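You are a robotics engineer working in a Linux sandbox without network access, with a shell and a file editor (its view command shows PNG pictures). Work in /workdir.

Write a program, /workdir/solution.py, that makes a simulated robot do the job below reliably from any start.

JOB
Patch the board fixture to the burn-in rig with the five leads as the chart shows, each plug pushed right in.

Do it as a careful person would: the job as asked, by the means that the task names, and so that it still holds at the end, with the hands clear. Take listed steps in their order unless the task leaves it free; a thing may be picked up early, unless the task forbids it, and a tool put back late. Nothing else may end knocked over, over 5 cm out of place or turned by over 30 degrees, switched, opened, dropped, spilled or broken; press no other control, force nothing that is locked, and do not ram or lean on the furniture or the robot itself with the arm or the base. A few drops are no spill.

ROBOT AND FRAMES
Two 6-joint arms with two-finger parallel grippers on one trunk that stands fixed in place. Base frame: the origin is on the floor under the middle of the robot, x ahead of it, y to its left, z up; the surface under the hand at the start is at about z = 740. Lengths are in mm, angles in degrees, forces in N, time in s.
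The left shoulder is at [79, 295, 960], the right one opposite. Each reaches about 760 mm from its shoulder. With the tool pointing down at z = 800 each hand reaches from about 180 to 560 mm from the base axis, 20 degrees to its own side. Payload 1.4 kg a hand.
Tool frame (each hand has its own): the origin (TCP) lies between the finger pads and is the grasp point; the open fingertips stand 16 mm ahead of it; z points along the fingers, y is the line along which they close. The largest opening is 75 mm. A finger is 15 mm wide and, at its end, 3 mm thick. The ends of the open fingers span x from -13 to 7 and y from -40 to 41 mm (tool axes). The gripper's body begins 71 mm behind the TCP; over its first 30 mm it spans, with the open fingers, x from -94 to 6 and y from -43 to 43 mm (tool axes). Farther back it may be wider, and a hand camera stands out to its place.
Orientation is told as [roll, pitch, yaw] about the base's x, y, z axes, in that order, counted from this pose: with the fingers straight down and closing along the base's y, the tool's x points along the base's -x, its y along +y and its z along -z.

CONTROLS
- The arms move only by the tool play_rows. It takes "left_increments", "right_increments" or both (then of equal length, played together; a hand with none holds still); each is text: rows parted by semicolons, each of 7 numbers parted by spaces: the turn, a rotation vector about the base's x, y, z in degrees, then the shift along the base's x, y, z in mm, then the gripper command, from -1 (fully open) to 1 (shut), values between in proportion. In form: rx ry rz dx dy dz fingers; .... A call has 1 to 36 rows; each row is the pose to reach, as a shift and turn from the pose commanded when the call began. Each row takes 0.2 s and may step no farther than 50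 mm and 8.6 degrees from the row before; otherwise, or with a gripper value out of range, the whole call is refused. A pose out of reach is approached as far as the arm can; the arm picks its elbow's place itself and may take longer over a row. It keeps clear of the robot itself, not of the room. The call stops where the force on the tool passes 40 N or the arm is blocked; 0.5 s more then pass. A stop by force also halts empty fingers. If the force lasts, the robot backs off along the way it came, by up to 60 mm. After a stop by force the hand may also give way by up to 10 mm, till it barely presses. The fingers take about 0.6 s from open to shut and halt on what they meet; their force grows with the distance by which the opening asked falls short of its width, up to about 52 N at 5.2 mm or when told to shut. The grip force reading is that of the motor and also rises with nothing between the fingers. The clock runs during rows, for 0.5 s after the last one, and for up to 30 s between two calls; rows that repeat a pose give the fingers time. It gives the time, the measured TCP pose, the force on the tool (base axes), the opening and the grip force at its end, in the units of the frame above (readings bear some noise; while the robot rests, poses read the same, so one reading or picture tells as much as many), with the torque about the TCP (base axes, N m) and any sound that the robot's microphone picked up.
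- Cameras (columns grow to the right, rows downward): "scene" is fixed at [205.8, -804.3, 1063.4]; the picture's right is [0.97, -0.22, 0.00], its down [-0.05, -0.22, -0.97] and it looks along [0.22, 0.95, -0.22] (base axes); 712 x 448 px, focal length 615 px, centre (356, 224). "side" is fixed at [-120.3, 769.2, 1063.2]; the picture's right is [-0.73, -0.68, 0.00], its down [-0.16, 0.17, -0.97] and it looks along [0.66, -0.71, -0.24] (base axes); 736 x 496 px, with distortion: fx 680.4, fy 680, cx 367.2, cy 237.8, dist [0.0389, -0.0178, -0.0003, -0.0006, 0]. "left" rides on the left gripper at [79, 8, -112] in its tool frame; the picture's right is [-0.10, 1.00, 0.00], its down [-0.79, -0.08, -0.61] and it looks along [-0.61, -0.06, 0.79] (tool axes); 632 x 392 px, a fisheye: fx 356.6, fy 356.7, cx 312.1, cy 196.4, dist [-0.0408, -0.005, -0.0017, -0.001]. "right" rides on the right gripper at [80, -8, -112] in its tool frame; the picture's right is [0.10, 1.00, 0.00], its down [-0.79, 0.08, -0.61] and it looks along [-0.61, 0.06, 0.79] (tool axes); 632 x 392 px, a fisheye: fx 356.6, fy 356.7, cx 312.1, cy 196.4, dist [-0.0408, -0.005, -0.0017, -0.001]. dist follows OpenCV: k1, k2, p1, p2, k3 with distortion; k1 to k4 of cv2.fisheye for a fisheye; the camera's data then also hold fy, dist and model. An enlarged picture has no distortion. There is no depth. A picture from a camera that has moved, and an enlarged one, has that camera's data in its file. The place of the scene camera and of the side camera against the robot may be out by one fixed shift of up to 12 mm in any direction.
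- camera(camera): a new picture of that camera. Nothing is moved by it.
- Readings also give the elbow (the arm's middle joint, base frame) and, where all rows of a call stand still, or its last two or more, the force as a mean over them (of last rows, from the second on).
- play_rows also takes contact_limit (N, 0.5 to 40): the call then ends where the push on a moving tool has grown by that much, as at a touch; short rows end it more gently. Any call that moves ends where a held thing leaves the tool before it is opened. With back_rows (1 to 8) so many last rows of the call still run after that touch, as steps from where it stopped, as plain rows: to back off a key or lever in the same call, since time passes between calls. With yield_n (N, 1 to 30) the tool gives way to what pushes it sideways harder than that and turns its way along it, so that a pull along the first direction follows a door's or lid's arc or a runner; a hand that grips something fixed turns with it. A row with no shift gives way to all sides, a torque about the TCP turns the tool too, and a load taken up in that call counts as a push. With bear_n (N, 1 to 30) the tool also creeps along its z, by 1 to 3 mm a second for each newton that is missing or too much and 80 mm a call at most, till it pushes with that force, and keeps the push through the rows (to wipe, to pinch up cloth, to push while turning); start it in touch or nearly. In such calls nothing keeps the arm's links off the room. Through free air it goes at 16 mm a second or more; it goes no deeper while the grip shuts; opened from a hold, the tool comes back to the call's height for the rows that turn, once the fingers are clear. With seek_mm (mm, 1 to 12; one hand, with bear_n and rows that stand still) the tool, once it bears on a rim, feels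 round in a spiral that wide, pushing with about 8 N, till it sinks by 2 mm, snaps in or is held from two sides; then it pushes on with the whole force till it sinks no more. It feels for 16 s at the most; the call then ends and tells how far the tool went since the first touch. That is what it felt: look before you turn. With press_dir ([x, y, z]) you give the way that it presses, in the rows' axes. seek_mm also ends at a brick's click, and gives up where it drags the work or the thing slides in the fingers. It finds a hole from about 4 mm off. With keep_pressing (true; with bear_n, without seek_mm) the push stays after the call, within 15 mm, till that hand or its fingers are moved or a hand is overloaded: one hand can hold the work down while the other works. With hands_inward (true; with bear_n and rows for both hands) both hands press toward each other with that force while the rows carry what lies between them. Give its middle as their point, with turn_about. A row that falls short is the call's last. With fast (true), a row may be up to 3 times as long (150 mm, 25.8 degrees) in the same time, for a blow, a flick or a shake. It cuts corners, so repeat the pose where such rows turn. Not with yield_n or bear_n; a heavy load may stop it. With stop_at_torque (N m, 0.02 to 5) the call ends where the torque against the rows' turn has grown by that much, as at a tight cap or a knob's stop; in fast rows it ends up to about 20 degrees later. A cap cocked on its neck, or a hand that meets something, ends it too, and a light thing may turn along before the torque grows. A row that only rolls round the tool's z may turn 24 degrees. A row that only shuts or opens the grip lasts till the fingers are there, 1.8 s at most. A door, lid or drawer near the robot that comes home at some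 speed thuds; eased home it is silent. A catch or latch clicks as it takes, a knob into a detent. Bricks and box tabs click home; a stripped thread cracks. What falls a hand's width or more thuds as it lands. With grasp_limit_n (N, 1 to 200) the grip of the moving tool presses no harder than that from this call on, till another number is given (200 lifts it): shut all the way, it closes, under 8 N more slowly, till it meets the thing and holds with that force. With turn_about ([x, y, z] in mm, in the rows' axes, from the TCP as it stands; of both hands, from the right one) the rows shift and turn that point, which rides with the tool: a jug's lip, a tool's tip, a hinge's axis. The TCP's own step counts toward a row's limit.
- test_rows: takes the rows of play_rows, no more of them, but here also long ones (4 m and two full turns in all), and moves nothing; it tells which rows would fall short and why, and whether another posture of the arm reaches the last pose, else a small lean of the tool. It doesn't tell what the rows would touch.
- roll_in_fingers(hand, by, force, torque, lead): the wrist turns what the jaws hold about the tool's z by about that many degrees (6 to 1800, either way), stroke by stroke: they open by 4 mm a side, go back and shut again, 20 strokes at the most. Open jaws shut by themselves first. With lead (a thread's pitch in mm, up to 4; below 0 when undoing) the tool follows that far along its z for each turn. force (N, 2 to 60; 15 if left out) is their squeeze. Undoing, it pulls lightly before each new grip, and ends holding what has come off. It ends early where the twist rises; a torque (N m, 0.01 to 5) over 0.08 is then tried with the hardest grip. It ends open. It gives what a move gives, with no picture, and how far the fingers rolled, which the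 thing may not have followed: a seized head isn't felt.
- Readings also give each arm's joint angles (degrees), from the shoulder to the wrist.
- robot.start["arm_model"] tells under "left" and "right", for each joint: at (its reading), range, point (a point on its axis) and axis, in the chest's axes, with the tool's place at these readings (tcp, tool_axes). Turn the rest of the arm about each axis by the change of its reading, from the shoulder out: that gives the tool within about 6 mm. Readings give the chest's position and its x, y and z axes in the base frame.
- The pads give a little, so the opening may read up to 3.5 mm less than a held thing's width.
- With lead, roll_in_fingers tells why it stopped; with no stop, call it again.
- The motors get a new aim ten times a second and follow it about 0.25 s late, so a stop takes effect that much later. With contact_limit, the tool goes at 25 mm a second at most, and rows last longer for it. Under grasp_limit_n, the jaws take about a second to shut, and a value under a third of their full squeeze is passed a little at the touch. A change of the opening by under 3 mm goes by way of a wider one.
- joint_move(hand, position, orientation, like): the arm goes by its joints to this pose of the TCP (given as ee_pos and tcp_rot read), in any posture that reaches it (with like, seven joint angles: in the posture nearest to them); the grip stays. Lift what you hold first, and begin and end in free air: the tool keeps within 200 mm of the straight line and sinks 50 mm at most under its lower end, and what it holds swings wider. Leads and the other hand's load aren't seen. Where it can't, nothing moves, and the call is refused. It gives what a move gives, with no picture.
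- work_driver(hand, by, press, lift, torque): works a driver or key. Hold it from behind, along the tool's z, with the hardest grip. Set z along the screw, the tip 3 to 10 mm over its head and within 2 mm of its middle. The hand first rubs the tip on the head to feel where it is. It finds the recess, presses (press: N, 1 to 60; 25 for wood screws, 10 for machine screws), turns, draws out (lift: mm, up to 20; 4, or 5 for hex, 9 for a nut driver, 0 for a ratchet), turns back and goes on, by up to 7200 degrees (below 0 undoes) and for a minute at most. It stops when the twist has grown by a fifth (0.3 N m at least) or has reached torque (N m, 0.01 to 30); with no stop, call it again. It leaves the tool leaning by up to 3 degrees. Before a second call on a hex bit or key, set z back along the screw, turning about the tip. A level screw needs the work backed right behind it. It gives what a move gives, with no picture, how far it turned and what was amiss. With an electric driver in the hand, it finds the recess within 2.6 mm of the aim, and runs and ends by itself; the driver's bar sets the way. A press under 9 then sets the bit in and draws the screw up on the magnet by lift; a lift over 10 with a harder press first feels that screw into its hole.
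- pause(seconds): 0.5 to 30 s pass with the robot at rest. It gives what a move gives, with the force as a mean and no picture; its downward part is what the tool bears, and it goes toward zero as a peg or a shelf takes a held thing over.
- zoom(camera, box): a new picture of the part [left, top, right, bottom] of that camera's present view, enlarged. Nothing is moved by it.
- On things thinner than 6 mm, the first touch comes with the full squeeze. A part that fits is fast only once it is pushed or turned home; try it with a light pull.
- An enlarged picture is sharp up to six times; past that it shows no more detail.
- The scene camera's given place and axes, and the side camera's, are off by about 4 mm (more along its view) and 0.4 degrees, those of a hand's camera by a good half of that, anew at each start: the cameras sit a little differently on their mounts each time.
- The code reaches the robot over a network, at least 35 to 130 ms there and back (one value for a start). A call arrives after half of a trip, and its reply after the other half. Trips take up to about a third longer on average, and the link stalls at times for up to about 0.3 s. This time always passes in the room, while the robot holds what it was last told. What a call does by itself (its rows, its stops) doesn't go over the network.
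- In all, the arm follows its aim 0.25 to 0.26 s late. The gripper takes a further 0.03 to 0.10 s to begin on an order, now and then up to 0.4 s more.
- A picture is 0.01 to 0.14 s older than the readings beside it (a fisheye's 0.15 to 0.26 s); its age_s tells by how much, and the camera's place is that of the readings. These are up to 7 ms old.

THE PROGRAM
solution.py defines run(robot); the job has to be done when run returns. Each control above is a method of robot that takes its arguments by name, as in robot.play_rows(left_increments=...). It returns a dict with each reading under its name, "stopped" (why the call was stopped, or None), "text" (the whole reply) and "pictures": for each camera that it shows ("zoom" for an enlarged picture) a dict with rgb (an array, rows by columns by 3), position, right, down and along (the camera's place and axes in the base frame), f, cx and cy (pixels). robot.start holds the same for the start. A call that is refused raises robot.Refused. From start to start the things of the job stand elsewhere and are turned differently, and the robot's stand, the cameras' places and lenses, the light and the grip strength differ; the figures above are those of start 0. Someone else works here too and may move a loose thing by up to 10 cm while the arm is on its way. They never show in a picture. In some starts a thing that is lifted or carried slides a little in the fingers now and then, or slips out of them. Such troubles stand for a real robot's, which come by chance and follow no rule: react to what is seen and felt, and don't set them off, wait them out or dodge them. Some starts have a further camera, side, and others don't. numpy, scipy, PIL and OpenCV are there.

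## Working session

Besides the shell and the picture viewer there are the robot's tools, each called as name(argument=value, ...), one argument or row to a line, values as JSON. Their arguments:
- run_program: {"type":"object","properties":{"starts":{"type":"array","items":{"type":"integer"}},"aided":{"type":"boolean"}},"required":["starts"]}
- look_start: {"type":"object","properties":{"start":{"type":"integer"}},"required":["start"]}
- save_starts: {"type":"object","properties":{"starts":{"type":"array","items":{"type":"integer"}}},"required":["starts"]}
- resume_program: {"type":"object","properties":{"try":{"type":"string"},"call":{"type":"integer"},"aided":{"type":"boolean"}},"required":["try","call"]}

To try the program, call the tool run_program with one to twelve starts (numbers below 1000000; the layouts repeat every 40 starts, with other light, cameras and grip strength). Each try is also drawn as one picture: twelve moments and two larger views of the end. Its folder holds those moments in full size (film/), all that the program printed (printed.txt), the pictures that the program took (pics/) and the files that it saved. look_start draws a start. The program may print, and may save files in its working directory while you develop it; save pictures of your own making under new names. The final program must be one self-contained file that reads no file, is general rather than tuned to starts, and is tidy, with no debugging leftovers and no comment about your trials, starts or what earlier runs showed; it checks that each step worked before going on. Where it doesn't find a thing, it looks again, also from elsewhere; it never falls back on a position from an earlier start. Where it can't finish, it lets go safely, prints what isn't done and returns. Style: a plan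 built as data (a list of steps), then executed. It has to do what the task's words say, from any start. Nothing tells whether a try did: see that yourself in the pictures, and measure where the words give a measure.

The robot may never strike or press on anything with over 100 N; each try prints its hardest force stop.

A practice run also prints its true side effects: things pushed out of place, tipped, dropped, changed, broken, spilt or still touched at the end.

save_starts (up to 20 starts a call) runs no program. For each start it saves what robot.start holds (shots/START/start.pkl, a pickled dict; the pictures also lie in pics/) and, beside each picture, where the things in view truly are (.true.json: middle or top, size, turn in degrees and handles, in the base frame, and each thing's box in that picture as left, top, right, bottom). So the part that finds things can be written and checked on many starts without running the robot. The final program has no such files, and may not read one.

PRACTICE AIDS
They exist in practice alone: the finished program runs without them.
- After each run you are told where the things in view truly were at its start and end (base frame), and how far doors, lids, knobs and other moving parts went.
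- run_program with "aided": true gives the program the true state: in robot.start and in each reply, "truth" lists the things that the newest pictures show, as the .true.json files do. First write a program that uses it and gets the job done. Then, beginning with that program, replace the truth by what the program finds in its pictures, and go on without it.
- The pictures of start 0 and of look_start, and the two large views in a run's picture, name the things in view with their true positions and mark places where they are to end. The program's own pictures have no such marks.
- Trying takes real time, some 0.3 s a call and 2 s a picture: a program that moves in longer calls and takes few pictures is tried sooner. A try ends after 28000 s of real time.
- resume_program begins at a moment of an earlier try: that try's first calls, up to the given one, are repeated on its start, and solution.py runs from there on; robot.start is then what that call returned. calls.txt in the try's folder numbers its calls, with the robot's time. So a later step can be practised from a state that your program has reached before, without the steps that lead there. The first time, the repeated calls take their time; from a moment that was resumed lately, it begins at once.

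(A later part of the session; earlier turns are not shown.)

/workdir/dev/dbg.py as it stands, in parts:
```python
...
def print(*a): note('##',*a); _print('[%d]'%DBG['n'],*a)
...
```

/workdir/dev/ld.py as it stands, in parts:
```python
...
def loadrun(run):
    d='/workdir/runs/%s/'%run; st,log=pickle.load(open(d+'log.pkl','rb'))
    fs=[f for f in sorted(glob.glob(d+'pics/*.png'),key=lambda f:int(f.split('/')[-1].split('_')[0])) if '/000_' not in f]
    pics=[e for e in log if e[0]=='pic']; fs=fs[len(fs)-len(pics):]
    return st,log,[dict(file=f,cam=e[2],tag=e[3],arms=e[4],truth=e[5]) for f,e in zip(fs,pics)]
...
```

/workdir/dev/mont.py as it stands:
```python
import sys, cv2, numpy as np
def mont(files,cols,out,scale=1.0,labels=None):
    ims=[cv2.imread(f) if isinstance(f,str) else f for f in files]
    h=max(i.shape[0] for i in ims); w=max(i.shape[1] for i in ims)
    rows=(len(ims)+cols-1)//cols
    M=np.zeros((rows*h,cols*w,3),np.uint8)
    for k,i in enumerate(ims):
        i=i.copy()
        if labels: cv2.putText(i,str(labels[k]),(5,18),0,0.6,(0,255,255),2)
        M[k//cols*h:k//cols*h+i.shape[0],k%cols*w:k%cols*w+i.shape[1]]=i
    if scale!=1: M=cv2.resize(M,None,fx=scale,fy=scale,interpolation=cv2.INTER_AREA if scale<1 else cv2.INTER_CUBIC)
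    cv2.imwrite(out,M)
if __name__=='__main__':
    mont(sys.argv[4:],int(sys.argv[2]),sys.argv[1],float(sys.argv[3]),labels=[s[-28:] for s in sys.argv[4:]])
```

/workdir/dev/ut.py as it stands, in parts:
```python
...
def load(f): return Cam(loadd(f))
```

```bash
cd /workdir; cat dev/dbg.py dev/ld.py dev/v2.py dev/w4.py; ls runs shots; cat runs/027_start19/notes.txt
```

```text
import pickle,functools,traceback
np.set_printoptions(precision=1,suppress=True,linewidth=200)
LOG=[]; DBG={'tag':None,'truth':None,'n':0}; TXT=[]
def note(*a): TXT.append('%4d '%DBG['n']+' '.join(str(x) for x in a))
_call,_pic=Body.call,Body.picture
def call(s,control,**kw):
    r=_call(s,control,**kw); DBG['n']+=1
    LOG.append(('move',{a.name:a.aim.copy() for a in s.arms},{k:v for k,v in r.items() if k not in('pictures','text')}))
    odd=[(k,r[k]) for k in r if 'reach' in k or 'short' in k or 'heard' in k]
    if r['stopped'] or odd: note('  STOP',r['stopped'],odd)
    return r
def picture(s,name,box=None):
    r=s.robot.camera(camera=name) if box is None else s.robot.zoom(camera=name,box=box)
    DBG['truth']=r.get('truth'); DBG['n']+=1
    LOG.append(('pic',DBG['n'],name,DBG['tag'],{a.name:dict(q=a.joints.copy(),tool=(a.pose.p,a.pose.R),cam=((a.pose@a.mount).p,(a.pose@a.mount).R),mount=(a.mount.p,a.mount.R),width=a.width,aim=a.aim.copy(),errors=a.errors.copy(),plug=a.plug and (a.plug.p,a.plug.R)) for a in s.arms},r.get('truth')))
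    return r['pictures'][name if box is None else 'zoom']
Body.call,Body.picture=call,picture
def desc(H): return H and '%s a%.0f s%.0f r%.0f'%(H.p,np.degrees(np.arctan2(H.R[0,2],H.R[2,2])),np.degrees(H.R[1,2]),(np.degrees(np.arctan2(H.R[1,0],H.R[1,1]))+45)%90-45)
def tnear(p):
    L=[t for t in DBG['truth'] or [] if 'plug' in t['name']]
    if not L: return ''
    t=min(L,key=lambda t:norm(t['centre']-p)); return 'T:%s %s t%s'%(t['name'][:3],np.array(t['centre'])-p,t['tilt'])
def hook(owner,name,after=None,before=None,tag=None):
    f=getattr(owner,name) if owner else globals()[name]
    @functools.wraps(f)
    def g(*a,**k):
        old=DBG['tag']
        if tag: DBG['tag']=tag
        if before: before(*a,**k)
        try: r=f(*a,**k)
        finally: DBG['tag']=old
        if after: after(r,*a,**k)
        return r
    setattr(owner,name,g) if owner else globals().update({name:g})
hook(None,'best_fit',lambda r,*a,**k:DBG.update(fit='sh%.2f sc%.2f'%r[1:]))
hook(None,'fit_plug',lambda r,*a,**k:DBG.update(ps=r[1]))
hook(None,'track',lambda r,*a,**k:DBG.update(tr=r[0]))
hook(Job,'survey',lambda r,j:note('fix',j.bench.fixture.pose.p,'%.1f'%heading(j.bench.fixture.pose.R[:,0]),[j.bench.count(a) for a in j.arms]),tag='survey')
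hook(Job,'read',lambda r,j:note('chart',[(l.colour,*l.sockets.values()) for l in j.leads],j.bench.chart_middle),tag='chart')
hook(Job,'plugs_in_sight',tag='search')
hook(Job,'sight_lying',lambda r,j,a,p,reach,*x:note(' lying',reach,r and r.p,r and round(heading(r.R[:,2])),DBG['fit'],tnear((r or p).p)),tag='lying')
hook(Job,'choose_grasp',lambda r,*a:r and note(' grasp',r[0].name,r[1].p,r[2]))
hook(Job,'sight_standing',lambda r,j,a,p,reach:note(' standing',reach,r.p,r.p-p.p,'tilt',np.degrees(r.R[:2,2]),DBG['fit'],tnear(r.p)),tag='standing')
hook(Job,'close_on',lambda r,j,a,p:note(' held',a.name,a.width,desc(a.plug),'from',desc(p),DBG['fit']),tag='held')
hook(Insertion,'measure',lambda r,s,*a:note('  tip',r,'tr%.2f ps%.2f'%(DBG['tr'],DBG['ps']),desc(s.arm.plug),'F',s.arm.force@s.axes,tnear(s.socket+12*UP)),tag='insert')
def ckpt(name):
    def before(j,*a):
        note(name.upper(),*[l.colour for l in a if hasattr(l,'colour')])
        rb,j.body.robot=j.body.robot,None; CK[DBG['n']]=pickle.dumps(j); j.body.robot=rb; DBG['job']=j
    return before
CK={}
import sys,types
_m=sys.modules['ckmod']=types.ModuleType('ckmod')
for _c in (Job,Lead,Body,Arm,Bench,Panel,Pose,View): _c.__module__='ckmod'; setattr(_m,_c.__name__,_c)
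for n in ('survey','fetch','share','connect_rig','connect_fixture','recover'): hook(Job,n,before=ckpt(n))
_print=print
def print(*a): note('##',*a); _print('[%d]'%DBG['n'],*a)
_run=run
def run(robot):
    try: _run(robot)
    except Exception: note(traceback.format_exc()); raise
    finally:
        j=DBG['job']; open('notes.txt','w').write('\n'.join(TXT)+'\n'); pickle.dump(CK,open('ck.pkl','wb'))
        pickle.dump(({**robot.start,'extra':[p.pose and (p.pose.p,p.pose.R) for p in j.bench.panels]},LOG),open('log.pkl','wb'))
import sys,glob,json,pickle,cv2,numpy as np
np.set_printoptions(precision=2,suppress=True,linewidth=200)
def src(*names):
    return ''.join(open(f).read() for n in names for f in glob.glob('/workdir/src/%s_*.py'%n))
def loadd(f):
    d=json.load(open(f.replace('.png','.json'))); d['rgb']=cv2.imread(f)[...,::-1].copy(); return d
def loadrun(run):
    d='/workdir/runs/%s/'%run; st,log=pickle.load(open(d+'log.pkl','rb'))
    fs=[f for f in sorted(glob.glob(d+'pics/*.png'),key=lambda f:int(f.split('/')[-1].split('_')[0])) if '/000_' not in f]
    pics=[e for e in log if e[0]=='pic']; fs=fs[len(fs)-len(pics):]
    return st,log,[dict(file=f,cam=e[2],tag=e[3],arms=e[4],truth=e[5]) for f,e in zip(fs,pics)]
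def draw(view,pix,ok=None,im=None):
    im=view.rgb[...,::-1].copy() if im is None else im
    for i,p in enumerate(pix):
        if np.abs(p).max()<5000: cv2.circle(im,tuple(int(v) for v in (p-.5)*16),12,(0,255,0) if ok is None or ok[i] else (0,0,255),-1,cv2.LINE_AA,4)
    return im
from mont import mont
def view_of(p,G):
    v=G['View'](loadd(p['file'])); A=p['arms'][p['cam']]; v.pose=G['Pose'](*A['cam']); m=G['Pose'](*A['mount'])
    class X: width=A['width']
    for part in G['Arm'].gripper(X): cv2.fillConvexPoly(v.clear,cv2.convexHull(v.pixels(m.into(part)).astype(np.int32)),0)
    return v
def panels_of(st,G):
    P=G['Panel'](5,40.),G['Panel'](7,36.)
    for p,e in zip(P,st['extra']): p.pose=G['Pose'](*e)
    return P
from ld import *
run=sys.argv[1]; ns=[int(x) for x in sys.argv[2].split(',')] if ',' in sys.argv[2] else range(*[int(x) for x in sys.argv[2].split(':')]); cols=int(sys.argv[3]) if len(sys.argv)>3 else 4; h=int(sys.argv[4]) if len(sys.argv)>4 else 300
st,log,pics=loadrun(run); N=[e[1] for e in log if e[0]=='pic']
S=[(n,p) for n,p in zip(N,pics) if n in ns]; ims=[cv2.imread(p['file']) for n,p in S]
ims=[cv2.resize(i,None,fx=h/i.shape[0],fy=h/i.shape[0],interpolation=cv2.INTER_AREA) for i in ims]
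rows=[]; row=[]
for (n,p),i in zip(S,ims):
    cv2.putText(i,'%d %s'%(n,p['tag']),(4,15),0,.5,(0,255,255),2)
    if sum(j.shape[1] for j in row)+i.shape[1]>cols*h: rows.append(np.hstack(row)); row=[]
    row.append(i)
rows.append(np.hstack(row)); w=max(r.shape[1] for r in rows)
cv2.imwrite('../pics/m.png',np.vstack([np.pad(r,((0,0),(0,w-r.shape[1]),(0,0))) for r in rows]))
from ld import *
import time,collections
exec(src('a','b','c','d','e','f','g'))
S=collections.defaultdict(list); ims=[]
for r in sys.argv[1:]:
    st,log,pics=loadrun(r); F=Pose(*st['extra'][0])
    T={(t['name'],tuple(t['centre'])) for p in pics for t in p['truth'] or [] if 'plug' in t['name']}
    def h(p):
        u,v,_=F.into(p); return 771 if -131<u<18 and abs(v)<109 else 796 if 70<u<125 and abs(v)<135 else 740
    for i,p in enumerate([p for p in pics if p['tag']=='search']):
        if i%6>3: continue
        v=view_of(p,globals())
        for c in (('yellow','blue','black') if p['cam']=='left' else ('red','white')):
            P=np.array([t[1] for t in T if t[0]==c+' plug']); t0=time.time(); Gs=plug_guesses(v,c,h); hit=set()
            for s,g in Gs:
                d=np.linalg.norm(P-g.p,axis=1); good=d.min()<20; S[c,good].append(s); hit|={d.argmin()} if good else set()
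                if good: S['err'].append(d.min()); S['dir'].append(g.R[1,2]*np.sign(-g.p[1]+F.p[1])>0)
            for k,q in enumerate(P):
                if k not in hit and v.shows(v.project(q+np.array([[x,y,0] for x in(-25,25) for y in(-25,25)]))).all() and norm(q-v.pose.p)<580: S[c,'miss'].append(1); print('miss',r,p['file'][-14:],c,q)
print('time',time.time()-t0)
for k in sorted(S,key=str): print(k,len(S[k]),np.percentile(np.float32(S[k]),[0,5,25,50,75,95,100]))
runs:
003_start0
004_start0
005_start0
006_start0
007_start1
007_start11
007_start6
008_start12
008_start2
009_start12
009_start2
010_start0
011_start0
011_start40
011_start80
012_start1
013_start0
014_start0
015_start0
016_start0
017_start0
017_start41
018_start0
019_start0
020_start0
021_start19
022_start19
023_start19
024_start12
024_start26
024_start3
024_start9
025_start1
025_start10
025_start14
025_start23
025_start28
025_start6
026_start19
026_start3
027_start19

shots:
0
1
10
11
12
13
14
15
16
17
18
19
2
20
21
22
23
24
25
26
27
28
29
3
4
5
6
7
8
9
   0 SURVEY
  37 fix [406.4  30.3 770.9] 1.6 [8, 7]
  45 chart [('white', 0, 1), ('yellow', 2, 3), ('blue', 3, 0), ('black', 4, 2), ('red', 6, 4)] [688.1 152.3 837.7]
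  45 FETCH white
  48  lying 12 None None sh0.29 sc0.33 T:bla [-81.7 112.1 -54.6] t90
  49  lying 12 None None sh0.25 sc0.27 T:bla [-81.7 112.1 -54.6] t90
  52  lying 12 None None sh0.16 sc0.24 T:bla [-82.2 101.4 -44.1] t90
  53  lying 12 None None sh0.30 sc0.27 T:bla [-82.2 101.4 -44.1] t90
  54  lying 12 None None sh0.19 sc0.14 T:bla [-79.   84.7 -45. ] t90
  55  lying 12 None None sh0.11 sc0.14 T:bla [-79.   84.7 -45. ] t90
  56  lying 12 None None sh0.32 sc0.19 T:bla [-241.2 -213.4    0.5] t90
  57  lying 12 None None sh0.38 sc0.24 T:bla [-241.2 -213.4    0.5] t90
  61  lying 12 [ 478.4 -217.6  737.2] 95 sh0.82 sc0.77 T:whi [-11.4  -6.4   8.8] t90
  62  lying 12 None None sh0.44 sc0.43 T:whi [-237.7  183.6    6.7] t90
  63  lying 12 None None sh0.42 sc0.38 T:whi [-237.7  183.6    6.7] t90
  64  lying 12 None None sh0.37 sc0.38 T:whi [ -24.3 -150.7  -55.3] t90
  65  lying 12 None None sh0.39 sc0.39 T:whi [ -24.3 -150.7  -55.3] t90
  65  grasp right [ 478.4 -217.6  737.2] 55.0
  68  lying 12 [ 469.6 -221.3  738.8] 95 sh0.84 sc0.64 T:whi [-2.6 -2.7  7.2] t90
  69  lying 12 [ 425.7 -224.   735.3] 94 sh0.85 sc0.65 T:whi [-2.7 -2.  10.7] t90
  69  grasp right [ 425.7 -224.   735.3] 55.0
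  71  lying 16 [ 424.5 -219.   733.1] 95 sh0.73 sc0.77 T:whi [-1.5 -7.  12.9] t90
  73  lying 6 [ 425.7 -220.3  737.6] 95 sh0.78 sc0.86 T:whi [-2.7 -5.7  8.4] t90
  76  held right 10.8 [-1.3  0.3 16.5] a56 s1 r-0 from [-2.  -0.4 16. ] a55 s0 r0 sh0.71 sc0.78
  78 SHARE white
  83  standing 55 [363.3 -62.8 881.5] [ 8.4 -4.7 -1. ] tilt [-0.5 -0.4] sh0.82 sc0.73 T:whi [-11.3  -3.2  -0.5] t3
  85  standing 16 [359.2 -59.9 882.9] [-4.1  2.9  1.3] tilt [-0.5 -0.3] sh0.77 sc0.68 T:whi [-7.2 -6.1 -1.9] t3
  87  standing 6 [357.7 -60.  883. ] [-1.4 -0.   0.1] tilt [-0.5 -0.3] sh0.66 sc0.72 T:whi [-5.7 -6.  -2. ] t3
  89  standing 4 [356.1 -58.3 884.3] [-1.6  1.7  1.4] tilt [-0.5 -0.3] sh0.84 sc0.75 T:whi [-4.1 -6.7 -1.3] t2
  91  held left 10.8 [ 3.4  0.  12.2] a55 s-0 r0 from [ 3.1  0.8 12.4] a55 s-0 r-5 sh0.76 sc0.72
  91 CONNECT_RIG white
  94   tip [-2.2  0.5 13.3] tr0.79 ps0.82 [ 4.1  0.  11.5] a55 s-0 r0 F [-1.7 -0.4 -0.3] T:whi [ -7.2 -11.3  28. ] t1
  96   tip [-2.2  0.3 -0.6] tr0.72 ps0.76 [ 4.3  0.1 11.2] a55 s0 r0 F [-1.7 -0.7  1.3] T:whi [ -8.2 -11.3  14. ] t1
  98   tip [-0.9 -0.1 -3.9] tr0.68 ps0.69 [ 4.9  0.1 11. ] a55 s0 r0 F [-5.8  0.   2.2] T:whi [ -6.2 -13.3  11. ] t1
 100   tip [-0.9 -0.  -9.3] tr0.65 ps0.83 [ 4.4  0.1 11.1] a55 s0 r0 F [-3.3 -0.5  7.2] T:whi [ -6.2 -13.3   5. ] t2
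 101   STOP None [('heard', 'snap')]
 107 CONNECT_FIXTURE white
 110   tip [ 2.5  0.7 14.4] tr0.78 ps0.62 [-1.   0.1 16. ] a56 s-0 r-0 F [0.1 0.5 0.2] T:whi [-2.6 -9.3 30.1] t1
 112   tip [-3.3 -0.  -0.9] tr0.75 ps0.78 [ 0.1 -0.1 14.7] a56 s-0 r-0 F [-1.6 -1.7  1.7] T:whi [ -6.6 -11.3  15.1] t1
 114   tip [-0.5  0.  -6.1] tr0.74 ps0.75 [-0.7 -0.1 15.3] a56 s-0 r-0 F [-3.5 -1.3  2.7] T:whi [ -4.6 -10.3   9.1] t1
 115   STOP None [('heard', 'snap')]
 121 FETCH yellow
 124  lying 12 [283.5 248.5 741.2] -84 sh0.90 sc0.70 T:yel [ 3.5 -9.5  4.8] t90
 125  lying 12 [238.5 244.6 737. ] -83 sh0.89 sc0.70 T:yel [ 4.5 -9.6  9. ] t90
 125  grasp left [283.5 248.5 741.2] 55.0
 128  lying 12 [275.9 251.2 738.2] -83 sh0.82 sc0.68 T:yel [ 11.1 -12.2   7.8] t90
 129  lying 12 [231.9 246.3 737.9] -83 sh0.86 sc0.70 T:yel [ 11.1 -11.3   8.1] t90
 129  grasp left [275.9 251.2 738.2] 55.0
 131  lying 16 [275.5 247.9 737.1] -84 sh0.72 sc0.80 T:yel [11.5 -8.9  8.9] t90
 133  lying 6 [276.4 248.3 740.7] -84 sh0.71 sc0.83 T:yel [10.6 -9.3  5.3] t90
 136  held left 10.8 [-0.1  0.  17.9] a55 s-1 r-0 from [ 0.1  6.  17. ] a55 s0 r-1 sh0.62 sc0.79
 138 SHARE yellow
 143  standing 55 [376.3  68.4 892.7] [21.3  7.5  4.9] tilt [-0.  0.] sh0.90 sc0.75 T:yel [ -7.3 -13.4  -2.7] t3
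 145  standing 16 [371.2  64.3 891.7] [-5.1 -4.1 -1. ] tilt [-0.3  0.2] sh0.72 sc0.76 T:yel [ -2.2 -10.3  -1.7] t3
 147  standing 6 [371.8  66.  891.1] [ 0.6  1.7 -0.6] tilt [-0.6  0.4] sh0.66 sc0.75 T:yel [ -2.8 -12.   -1.1] t3
 149  standing 4 [371.8  64.  891.9] [ 0.  -2.   0.8] tilt [ 0.1 -0. ] sh0.75 sc0.75 T:yel [ 0.2 -8.   0.1] t2
 151  held right 15.4 [ 0.2 -0.  15.6] a55 s0 r-31 from [ 0.5 -0.2 14.6] a55 s-1 r21 sh0.84 sc0.68
 151 CONNECT_RIG yellow
 154   tip [ 1.4 -0.7 14.5] tr0.77 ps0.69 [-0.2  0.  18.1] a55 s-0 r-0 F [ 0.6 -0.4 -0.1] T:yel [ -5.2 -13.3  29. ] t0
 156   tip [-3.  -2.8 -0.6] tr0.69 ps0.85 [ 0.2  0.  17.3] a55 s-0 r-0 F [-0.8 -1.6  1. ] T:yel [ -9.2 -11.3  14. ] t0
 158   tip [ 2.  -0.4 -3.3] tr0.73 ps0.85 [ 0.4  0.  17. ] a55 s0 r-0 F [-2.4 -1.1  1.6] T:yel [ -3.2 -13.3  11. ] t1
 160   tip [ 1.   0.1 -9.3] tr0.62 ps0.87 [ 0.5  0.1 16.8] a55 s0 r-0 F [-1.8 -0.1  8. ] T:yel [ -4.2 -13.3   5. ] t0
 162   tip [  0.6   0.3 -11.2] tr0.64 ps0.87 [ 0.5  0.1 16.8] a55 s0 r-0 F [-0.6 -0.2  8.4] T:yel [ -4.2 -13.3   3. ] t0
 163   STOP None [('heard', 'snap')]
 169 CONNECT_FIXTURE yellow
 172   tip [ 3.3  0.2 11. ] tr0.74 ps0.82 [ 0.2 -0.  15.5] a55 s-0 r-31 F [-1.   0.3  0.2] T:yel [ 1.7 -9.3 26.1] t2
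 174   tip [-3.7  0.1 -0.9] tr0.74 ps0.84 [ 0.9 -0.1 14.8] a55 s-0 r-31 F [-0.4  0.5  2.1] T:yel [ -4.3 -11.3  14.1] t1
 176   tip [-1.3 -0.1 -4.1] tr0.74 ps0.85 [ 0.3 -0.  15.3] a55 s-0 r-31 F [-3.   0.2  2.7] T:yel [ -2.3 -10.3  11.1] t1
 178   tip [ -1.8  -0.2 -10.1] tr0.75 ps0.73 [ 0.8 -0.1 14.9] a55 s-0 r-31 F [-1.6 -0.8  8.5] T:yel [ -3.3 -11.3   5.1] t2
 180   tip [ -0.8  -0.1 -12.1] tr0.72 ps0.83 [ 0.2 -0.1 15.4] a55 s-0 r-31 F [-0.2 -0.8  8.5] T:yel [ -3.3 -11.3   3.1] t2
 181   STOP None [('heard', 'snap')]
 187 FETCH blue
 190  lying 12 [390.  190.2 742.5] -112 sh0.63 sc0.71 T:blu [  1.  -11.2   3.5] t90
 190  grasp left [390.  190.2 742.5] 55.0
 193  lying 12 [344.  210.2 737.8] -116 sh0.86 sc0.68 T:blu [  7.  -13.2   8.2] t90
 194  lying 12 [384.6 192.9 737.9] -113 sh0.84 sc0.69 T:blu [  6.4 -13.9   8.1] t90
 194  grasp left [344.  210.2 737.8] 55.0
 196  lying 16 [341.9 207.6 736.2] -116 sh0.78 sc0.79 T:blu [  9.1 -10.6   9.8] t90
 198  lying 6 [342.7 207.7 739.6] -116 sh0.73 sc0.81 T:blu [  8.3 -10.7   6.4] t90
 201  held left 10.8 [-0.4 -0.4 16.3] a55 s-1 r-0 from [-0.4  1.2 16.8] a55 s0 r-0 sh0.58 sc0.76
 203 SHARE blue
 208  standing 55 [361.7  61.9 890. ] [5.7 4.2 3.9] tilt [-0.4  0.2] sh0.95 sc0.77 T:blu [ -5.7 -11.9  -2. ] t3
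 210  standing 16 [358.1  60.1 888.7] [-3.6 -1.9 -1.4] tilt [-0.3  0.2] sh0.85 sc0.80 T:blu [ -2.1 -10.1  -0.7] t3
 212  standing 6 [356.4  60.5 889. ] [-1.6  0.4  0.3] tilt [-0.3  0.2] sh0.86 sc0.75 T:blu [ -0.4 -10.5  -1. ] t3
 214  standing 4 [355.9  60.7 888.7] [-0.6  0.1 -0.3] tilt [-0.3  0.2] sh0.81 sc0.74 T:blu [  0.1 -10.7  -0.7] t3
 216  held right 11.2 [ 0.3 -0.1 14.4] a55 s-0 r-1 from [ 0.1  1.8 15.2] a55 s-0 r10 sh0.76 sc0.69
 216 CONNECT_RIG blue
 219   tip [-0.8  2.5 12.4] tr0.73 ps0.78 [-0.4  0.1 16.2] a55 s0 r-0 F [-0.5 -1.  -0.4] T:blu [ -2.2 -10.2  27. ] t1
 221   tip [-2.6 -1.5 -0.4] tr0.70 ps0.91 [-0.5 -0.  16.5] a55 s-0 r-0 F [ 0.1 -0.4  1.3] T:blu [ -7.2 -11.2  14. ] t1
 223   tip [ 2.2 -0.3 -3.9] tr0.70 ps0.82 [-0.4  0.1 16.3] a55 s0 r-0 F [-1.9 -0.5  2.3] T:blu [ -2.2 -14.2  11. ] t2
 225   tip [ 0.7  0.2 -9.5] tr0.68 ps0.87 [-0.3  0.1 16.3] a55 s-0 r-0 F [-3.6 -1.   7.1] T:blu [ -3.2 -13.2   4. ] t0
 226   STOP None [('heard', 'snap')]
 232 CONNECT_FIXTURE blue
 235   tip [ 1.4  1.2 11.3] tr0.70 ps0.76 [ 0.4  0.  14.3] a55 s-0 r-1 F [ 0.2  0.3 -0.6] T:blu [-3.7 -8.3 26.1] t4
 237   tip [-3.  -0.3 -2.4] tr0.70 ps0.80 [ 0.6 -0.  14. ] a55 s-0 r-1 F [-0.4  0.1  0.8] T:blu [ -7.7 -11.3  13.1] t4
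 239   tip [-2.2 -0.2 -8.8] tr0.67 ps0.87 [ 0.7 -0.  13.9] a55 s-0 r-1 F [-5.7 -0.3 12.9] T:blu [ -7.7 -11.3   6.1] t5
 241   tip [ -2.7   0.  -10.5] tr0.65 ps0.77 [ 1.9 -0.  12.8] a55 s-0 r-1 F [-5.  -2.1 12.1] T:blu [ -7.7 -11.3   5.1] t4
 242   STOP None [('heard', 'snap')]
 248 FETCH black
 251  lying 12 [549.7 273.4 746.3] -86 sh0.66 sc0.67 T:bla [  5.3 -14.4  -0.3] t90
 251  grasp left [549.7 273.4 746.3] 55.0
 254  lying 12 None None sh0.14 sc0.23 T:bla [-18.2 -27.1  -1.8] t90
 255  lying 12 None None sh0.14 sc0.26 T:bla [-18.2 -27.1  -1.8] t90
 256  lying 12 None None sh0.04 sc0.13 T:bla [-22.2 -27.1  -1.8] t90
 257  lying 12 None None sh0.09 sc0.14 T:bla [-22.2 -27.1  -1.8] t90
 257 ## Pick up the black lead: the black plug is no longer there
 257 RECOVER
 257 ## Backing off: the left hand cannot reach [558. 358. 894.]
 257 FETCH black
 260  lying 12 [550.1 273.1 748.8] -86 sh0.46 sc0.52 T:bla [  4.9 -14.1  -2.8] t90
 261  lying 12 None None sh0.25 sc0.18 T:blu [-256.7  -32.3    1.1] t0
 262  lying 12 None None sh0.32 sc0.23 T:blu [-256.7  -32.3    1.1] t0
 262  grasp left [550.1 273.1 748.8] 55.0
 265  lying 12 [548.7 280.9 737.9] -83 sh0.80 sc0.54 T:bla [  6.3 -21.9   8.1] t90
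 266  lying 12 None None sh0.43 sc0.66 T:bla [  6.5 -35.1   0.7] t90
 267  lying 12 None None sh0.23 sc0.51 T:bla [  6.5 -35.1   0.7] t90
 267  grasp left [548.7 280.9 737.9] 55.0
 269  lying 16 [545.2 277.  737.2] -83 sh0.84 sc0.75 T:bla [  9.8 -18.    8.8] t90
 271  lying 6 None None sh0.23 sc0.45 T:bla [  9.8 -36.    8.8] t90
 271 ## Pick up the black lead: the black plug is no longer there
 271 RECOVER
 275 FETCH black
 278  lying 12 [549.7 255.5 746.9] -88 sh0.68 sc0.68 T:bla [  5.3 -14.5  -0.9] t90
 278  grasp left [549.7 255.5 746.9] 55.0
 281  lying 12 [550.4 263.4 737.5] -86 sh0.85 sc0.69 T:bla [  4.6 -22.4   8.5] t90
 282  lying 12 None None sh0.46 sc0.48 T:bla [  1.3 -37.9   0.6] t90
 283  lying 12 None None sh0.38 sc0.43 T:bla [  1.3 -37.9   0.6] t90
 283  grasp left [550.4 263.4 737.5] 55.0
 285  lying 16 [546.2 260.1 737.1] -86 sh0.85 sc0.74 T:bla [  8.8 -19.1   8.9] t90
 287  lying 6 None None sh0.76 sc0.43 T:bla [  9.8 -27.1   8.9] t90
 287 ## Pick up the black lead: the black plug is no longer there
 287 RECOVER
 291 FETCH black
 294  lying 12 [551.4 248.3 745.9] -90 sh0.66 sc0.68 T:bla [  4.6 -15.3   0.1] t90
 294  grasp left [551.4 248.3 745.9] 55.0
 294 ## Pick up the black lead: the left hand cannot reach [552. 321. 940.]
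 294 RECOVER
 296 FETCH black
 299  lying 12 [550.8 247.5 747.3] -91 sh0.68 sc0.67 T:bla [  5.2 -14.5  -1.3] t90
 299  grasp left [550.8 247.5 747.3] 55.0
 299 ## Pick up the black lead: the left hand cannot reach [551. 320. 940.]
 299 RECOVER
 301 FETCH red
 309  lying 12 [ 336.9 -176.1  740.7] 107 sh0.89 sc0.75 T:red [-8.9 -1.9  5.3] t90
 310  lying 12 [ 294.2 -190.   736.4] 107 sh0.89 sc0.76 T:red [-9.2 -0.   9.6] t90
 310  grasp right [ 294.2 -190.   736.4] 55.0
 313  lying 12 [ 288.2 -191.   737.7] 107 sh0.71 sc0.68 T:red [-3.2  1.   8.3] t90
 314  lying 12 [ 330.3 -176.8  733.7] 108 sh0.67 sc0.68 T:red [-2.3 -1.2 12.3] t90
 314  grasp right [ 288.2 -191.   737.7] 55.0
 316  lying 16 [ 287.4 -187.6  735. ] 108 sh0.76 sc0.78 T:red [-2.4 -2.4 11. ] t90
 318  lying 6 [ 288.2 -186.3  737.7] 108 sh0.72 sc0.84 T:red [-3.2 -3.7  8.3] t90
 321  held right 10.8 [-0.2  0.2 16.1] a55 s1 r-0 from [-1.5 -0.8 16.8] a55 s-0 r-0 sh0.69 sc0.77
 323 SHARE red
 328  standing 55 [363.4 -65.3 886.8] [ 9.7 -5.3  2.1] tilt [-0.3 -0.2] sh0.95 sc0.76 T:red [-10.4  -4.7  -0.8] t3
 330  standing 16 [359.8 -65.2 886.9] [-3.6  0.1  0.1] tilt [-0.3 -0.2] sh0.85 sc0.79 T:red [-6.8 -4.8 -0.9] t3
 332  standing 6 [359.4 -64.2 887.3] [-0.4  1.   0.4] tilt [-0.4 -0.3] sh0.82 sc0.81 T:red [-6.4 -5.8 -1.3] t3
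 334  standing 4 [358.2 -64.5 888.8] [-1.2 -0.3  1.5] tilt [-0.4 -0.2] sh0.89 sc0.80 T:red [-5.2 -7.5 -1.8] t3
 336  held left 11.2 [ 3.2  0.1 13. ] a55 s0 r1 from [ 2.7 -0.4 13.6] a55 s-0 r-6 sh0.84 sc0.72
 336 CONNECT_RIG red
 339   tip [ 3.5  0.4 21.7] tr0.80 ps0.73 [ 2.8  0.  13.4] a55 s0 r1 F [0.7 0.8 0.5] T:red [  1.9 -14.2  36. ] t3
 341   tip [-3.3 -1.8 -0.6] tr0.74 ps0.89 [ 3.4  0.1 12.8] a55 s0 r2 F [-1.1 -0.7  3.4] T:red [ -4.1 -11.2  14. ] t2
 343   tip [ 0.9 -0.4 -4.8] tr0.73 ps0.76 [ 4.2  0.1 12.5] a55 s0 r2 F [-4.6 -2.3  2.8] T:red [ -0.1 -12.2  10. ] t2
 345   tip [  1.3  -0.4 -10.2] tr0.68 ps0.87 [ 3.5  0.1 12.6] a55 s0 r2 F [-0.6  0.4  7.7] T:red [ -0.1 -12.2   4. ] t2
 346   STOP None [('heard', 'snap')]
 352 CONNECT_FIXTURE red
 355   tip [-1.  -1.5 11.6] tr0.65 ps0.95 [-0.1  0.1 15.7] a55 s0 r-0 F [-0.9 -0.8 -0.7] T:red [ -2.1 -12.3  27.1] t1
 357   tip [-2.9 -1.3 -0.2] tr0.70 ps0.87 [-0.1  0.1 15.6] a55 s0 r-0 F [-1.   0.2  1.6] T:red [ -3.1 -12.3  15.1] t1
 359   tip [ 0.3  0.  -3.5] tr0.66 ps0.85 [ 0.1  0.  15.4] a55 s0 r-0 F [-3.8 -1.3  2.4] T:red [ -0.1 -10.3  12.1] t2
 361   tip [ 0.3 -0.  -9.6] tr0.77 ps0.63 [ 0.5 -0.  15.3] a55 s-0 r-0 F [-3.  -0.4  7.9] T:red [ -1.1 -10.3   6.1] t0
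 362   STOP None [('heard', 'snap')]
 368 ## Not done: ['black']
```

```bash
cd /workdir/dev; python v2.py 027_start19 264,265,269,271,280,285,287 4 380; ls ../runs/027_start19; ls ../runs/027_start19/film | head -30; ls ../shots/19 ../shots/19/pics
```

```text
calls.txt
ck.pkl
film
film.png
log.pkl
notes.txt
pics
printed.txt
solution.py
00_0s.png
01_32s.png
02_66s.png
03_121s.png
04_154s.png
05_206s.png
06_267s.png
07_344s.png
08_446s.png
09_624s.png
10_772s.png
11_934s.png
../shots/19:
pics
start.pkl

../shots/19/pics:
000_left.json
000_left.png
000_left.true.json
000_right.json
000_right.png
000_right.true.json
000_scene.json
000_scene.png
000_scene.true.json
000_side.json
000_side.png
000_side.true.json
```

View /workdir/pics/m.png

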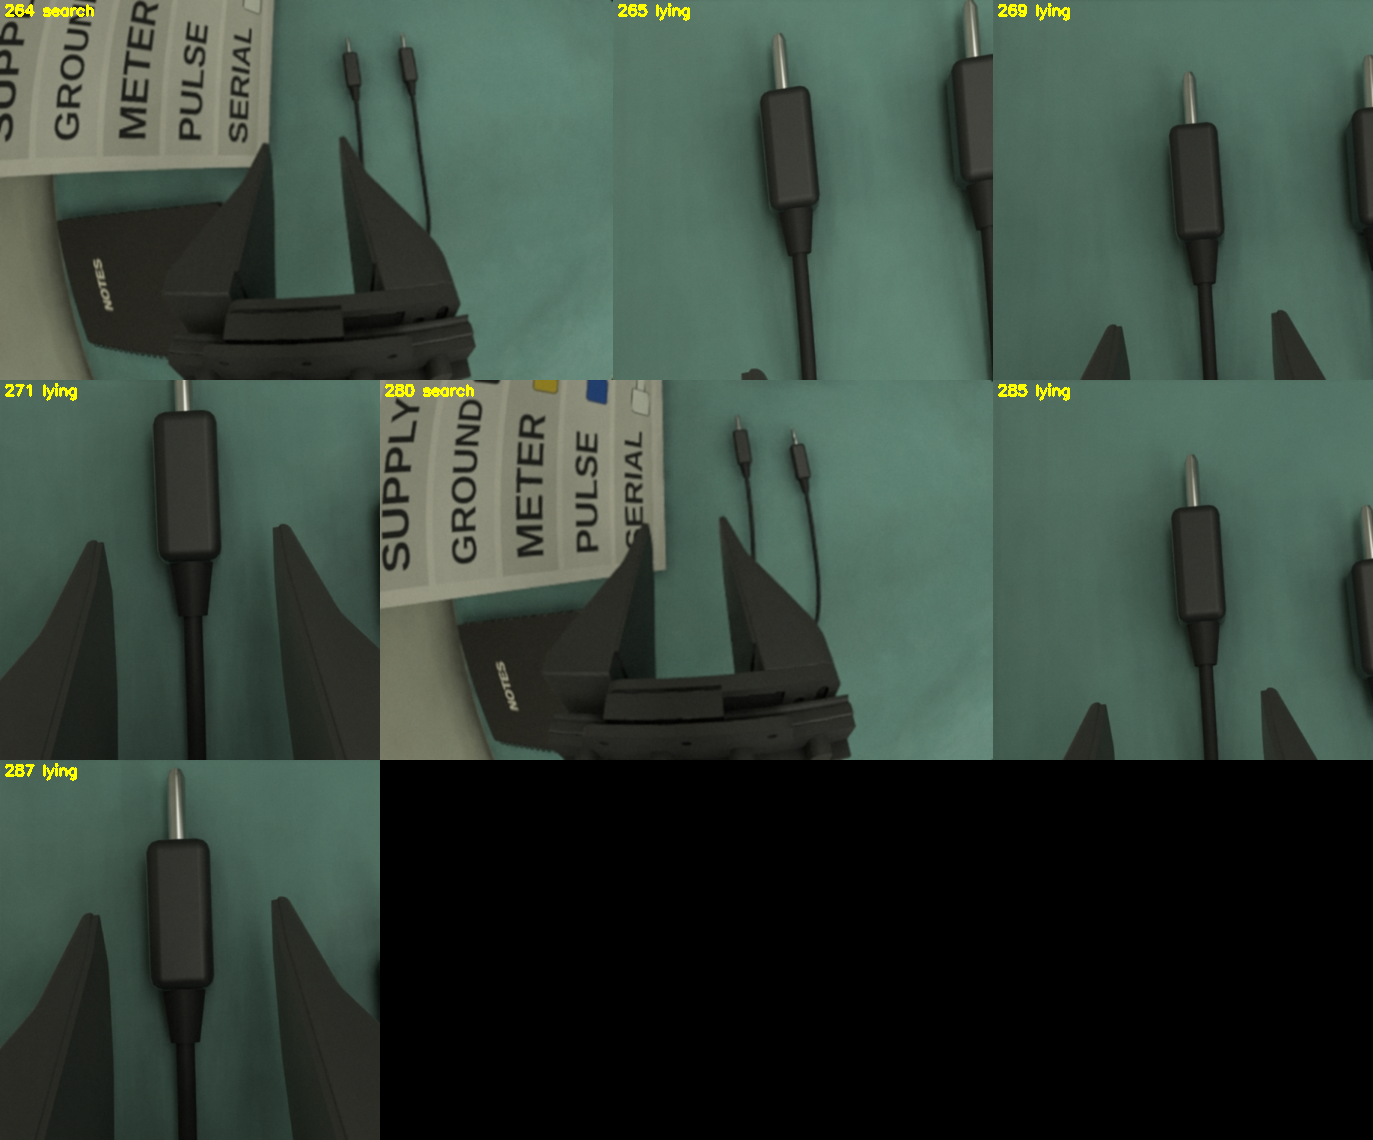

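```bash
cd /workdir; python - <<'E'
import cv2,numpy as np,json
a=cv2.imread('shots/19/pics/000_side.png'); b=cv2.imread('runs/027_start19/film/11_934s.png'); print(a.shape,b.shape)
a=cv2.resize(a,None,fx=1.6,fy=1.6,interpolation=cv2.INTER_CUBIC)
cv2.imwrite('pics/m.png',a)
for t in json.load(open('shots/19/pics/000_side.true.json')): print({k:v for k,v in t.items() if k!='box'})
E
cd dev; python v2.py 027_start19 47,250,277,259 3 400; cp ../pics/m.png ../pics/m2.png; cd ..; python -c "
import cv2
a=cv2.imread('shots/19/pics/000_side.png');cv2.imwrite('pics/m.png',cv2.resize(a,None,fx=1.6,fy=1.6,interpolation=cv2.INTER_CUBIC))"
```

```text
(496, 736, 3) (400, 640, 3)Traceback (most recent call last):
  File "<stdin>", line 5, in <module>
AttributeError: 'str' object has no attribute 'items'
```

View /workdir/pics/m.png

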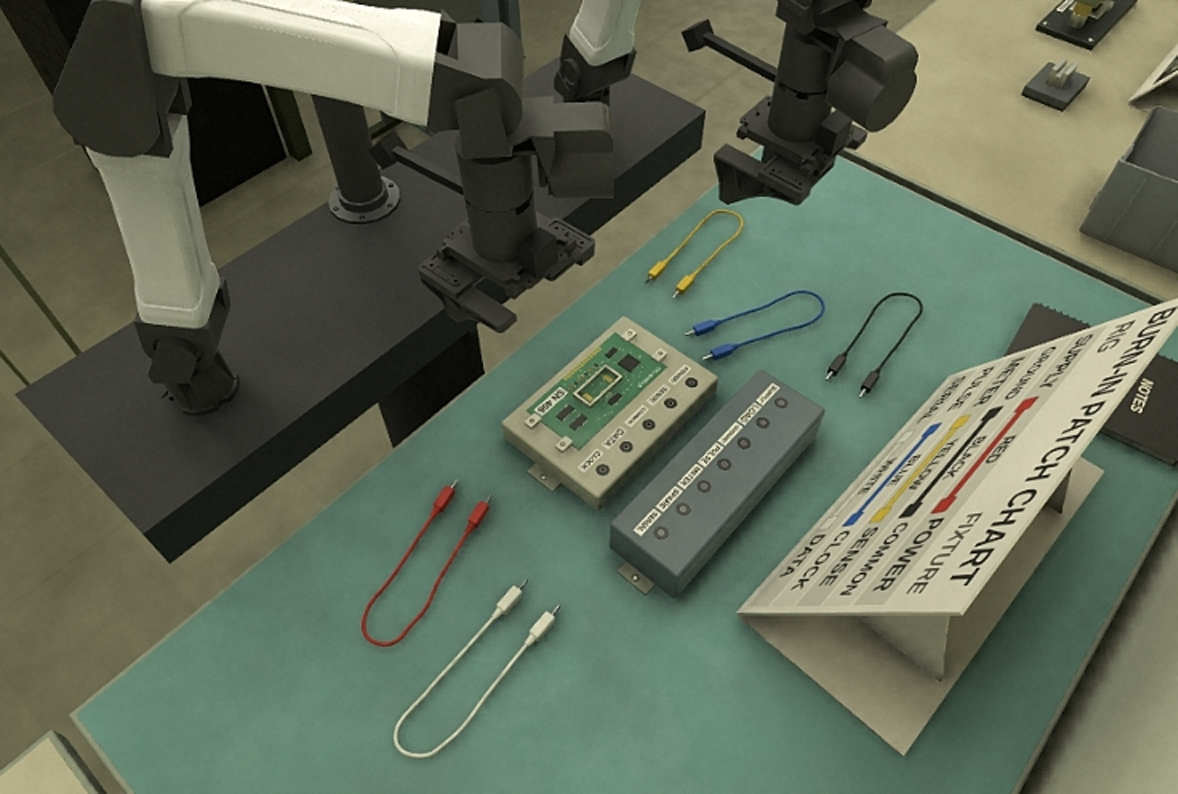

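```bash
cd /workdir/dev; python - <<'E'
from ld import *
st,log,pics=loadrun('027_start19')
for n in (264,268,269,270,271,272,273,274,277,284,285,286,287,288,290,293):
    e=log[n-1]
    if e[0]=='move':
        r=e[2]; print(n,e[1]['left'],r['left_ee_pos'],r['left_tcp_rot'],r['left_ft_force'],r['left_wrist_torque'],r['left_joint angles'],r['clock'])
    else: print(n,[(t['name'],t['centre'],t.get('turn'),t['tilt']) for t in e[5] if 'black' in t['name']], e[4]['left']['tool'][0], e[4]['left']['cam'][0])
E
sed -n 268,272p ../runs/027_start19/calls.txt | cut -c1-900
```

```text
268 680.3 s play_rows
269 680.4 s zoom
270 685.9 s play_rows
271 686.0 s zoom
272 687.8 s play_rowsTraceback (most recent call last):
  File "<stdin>", line 7, in <module>
KeyError: 'tilt'
```

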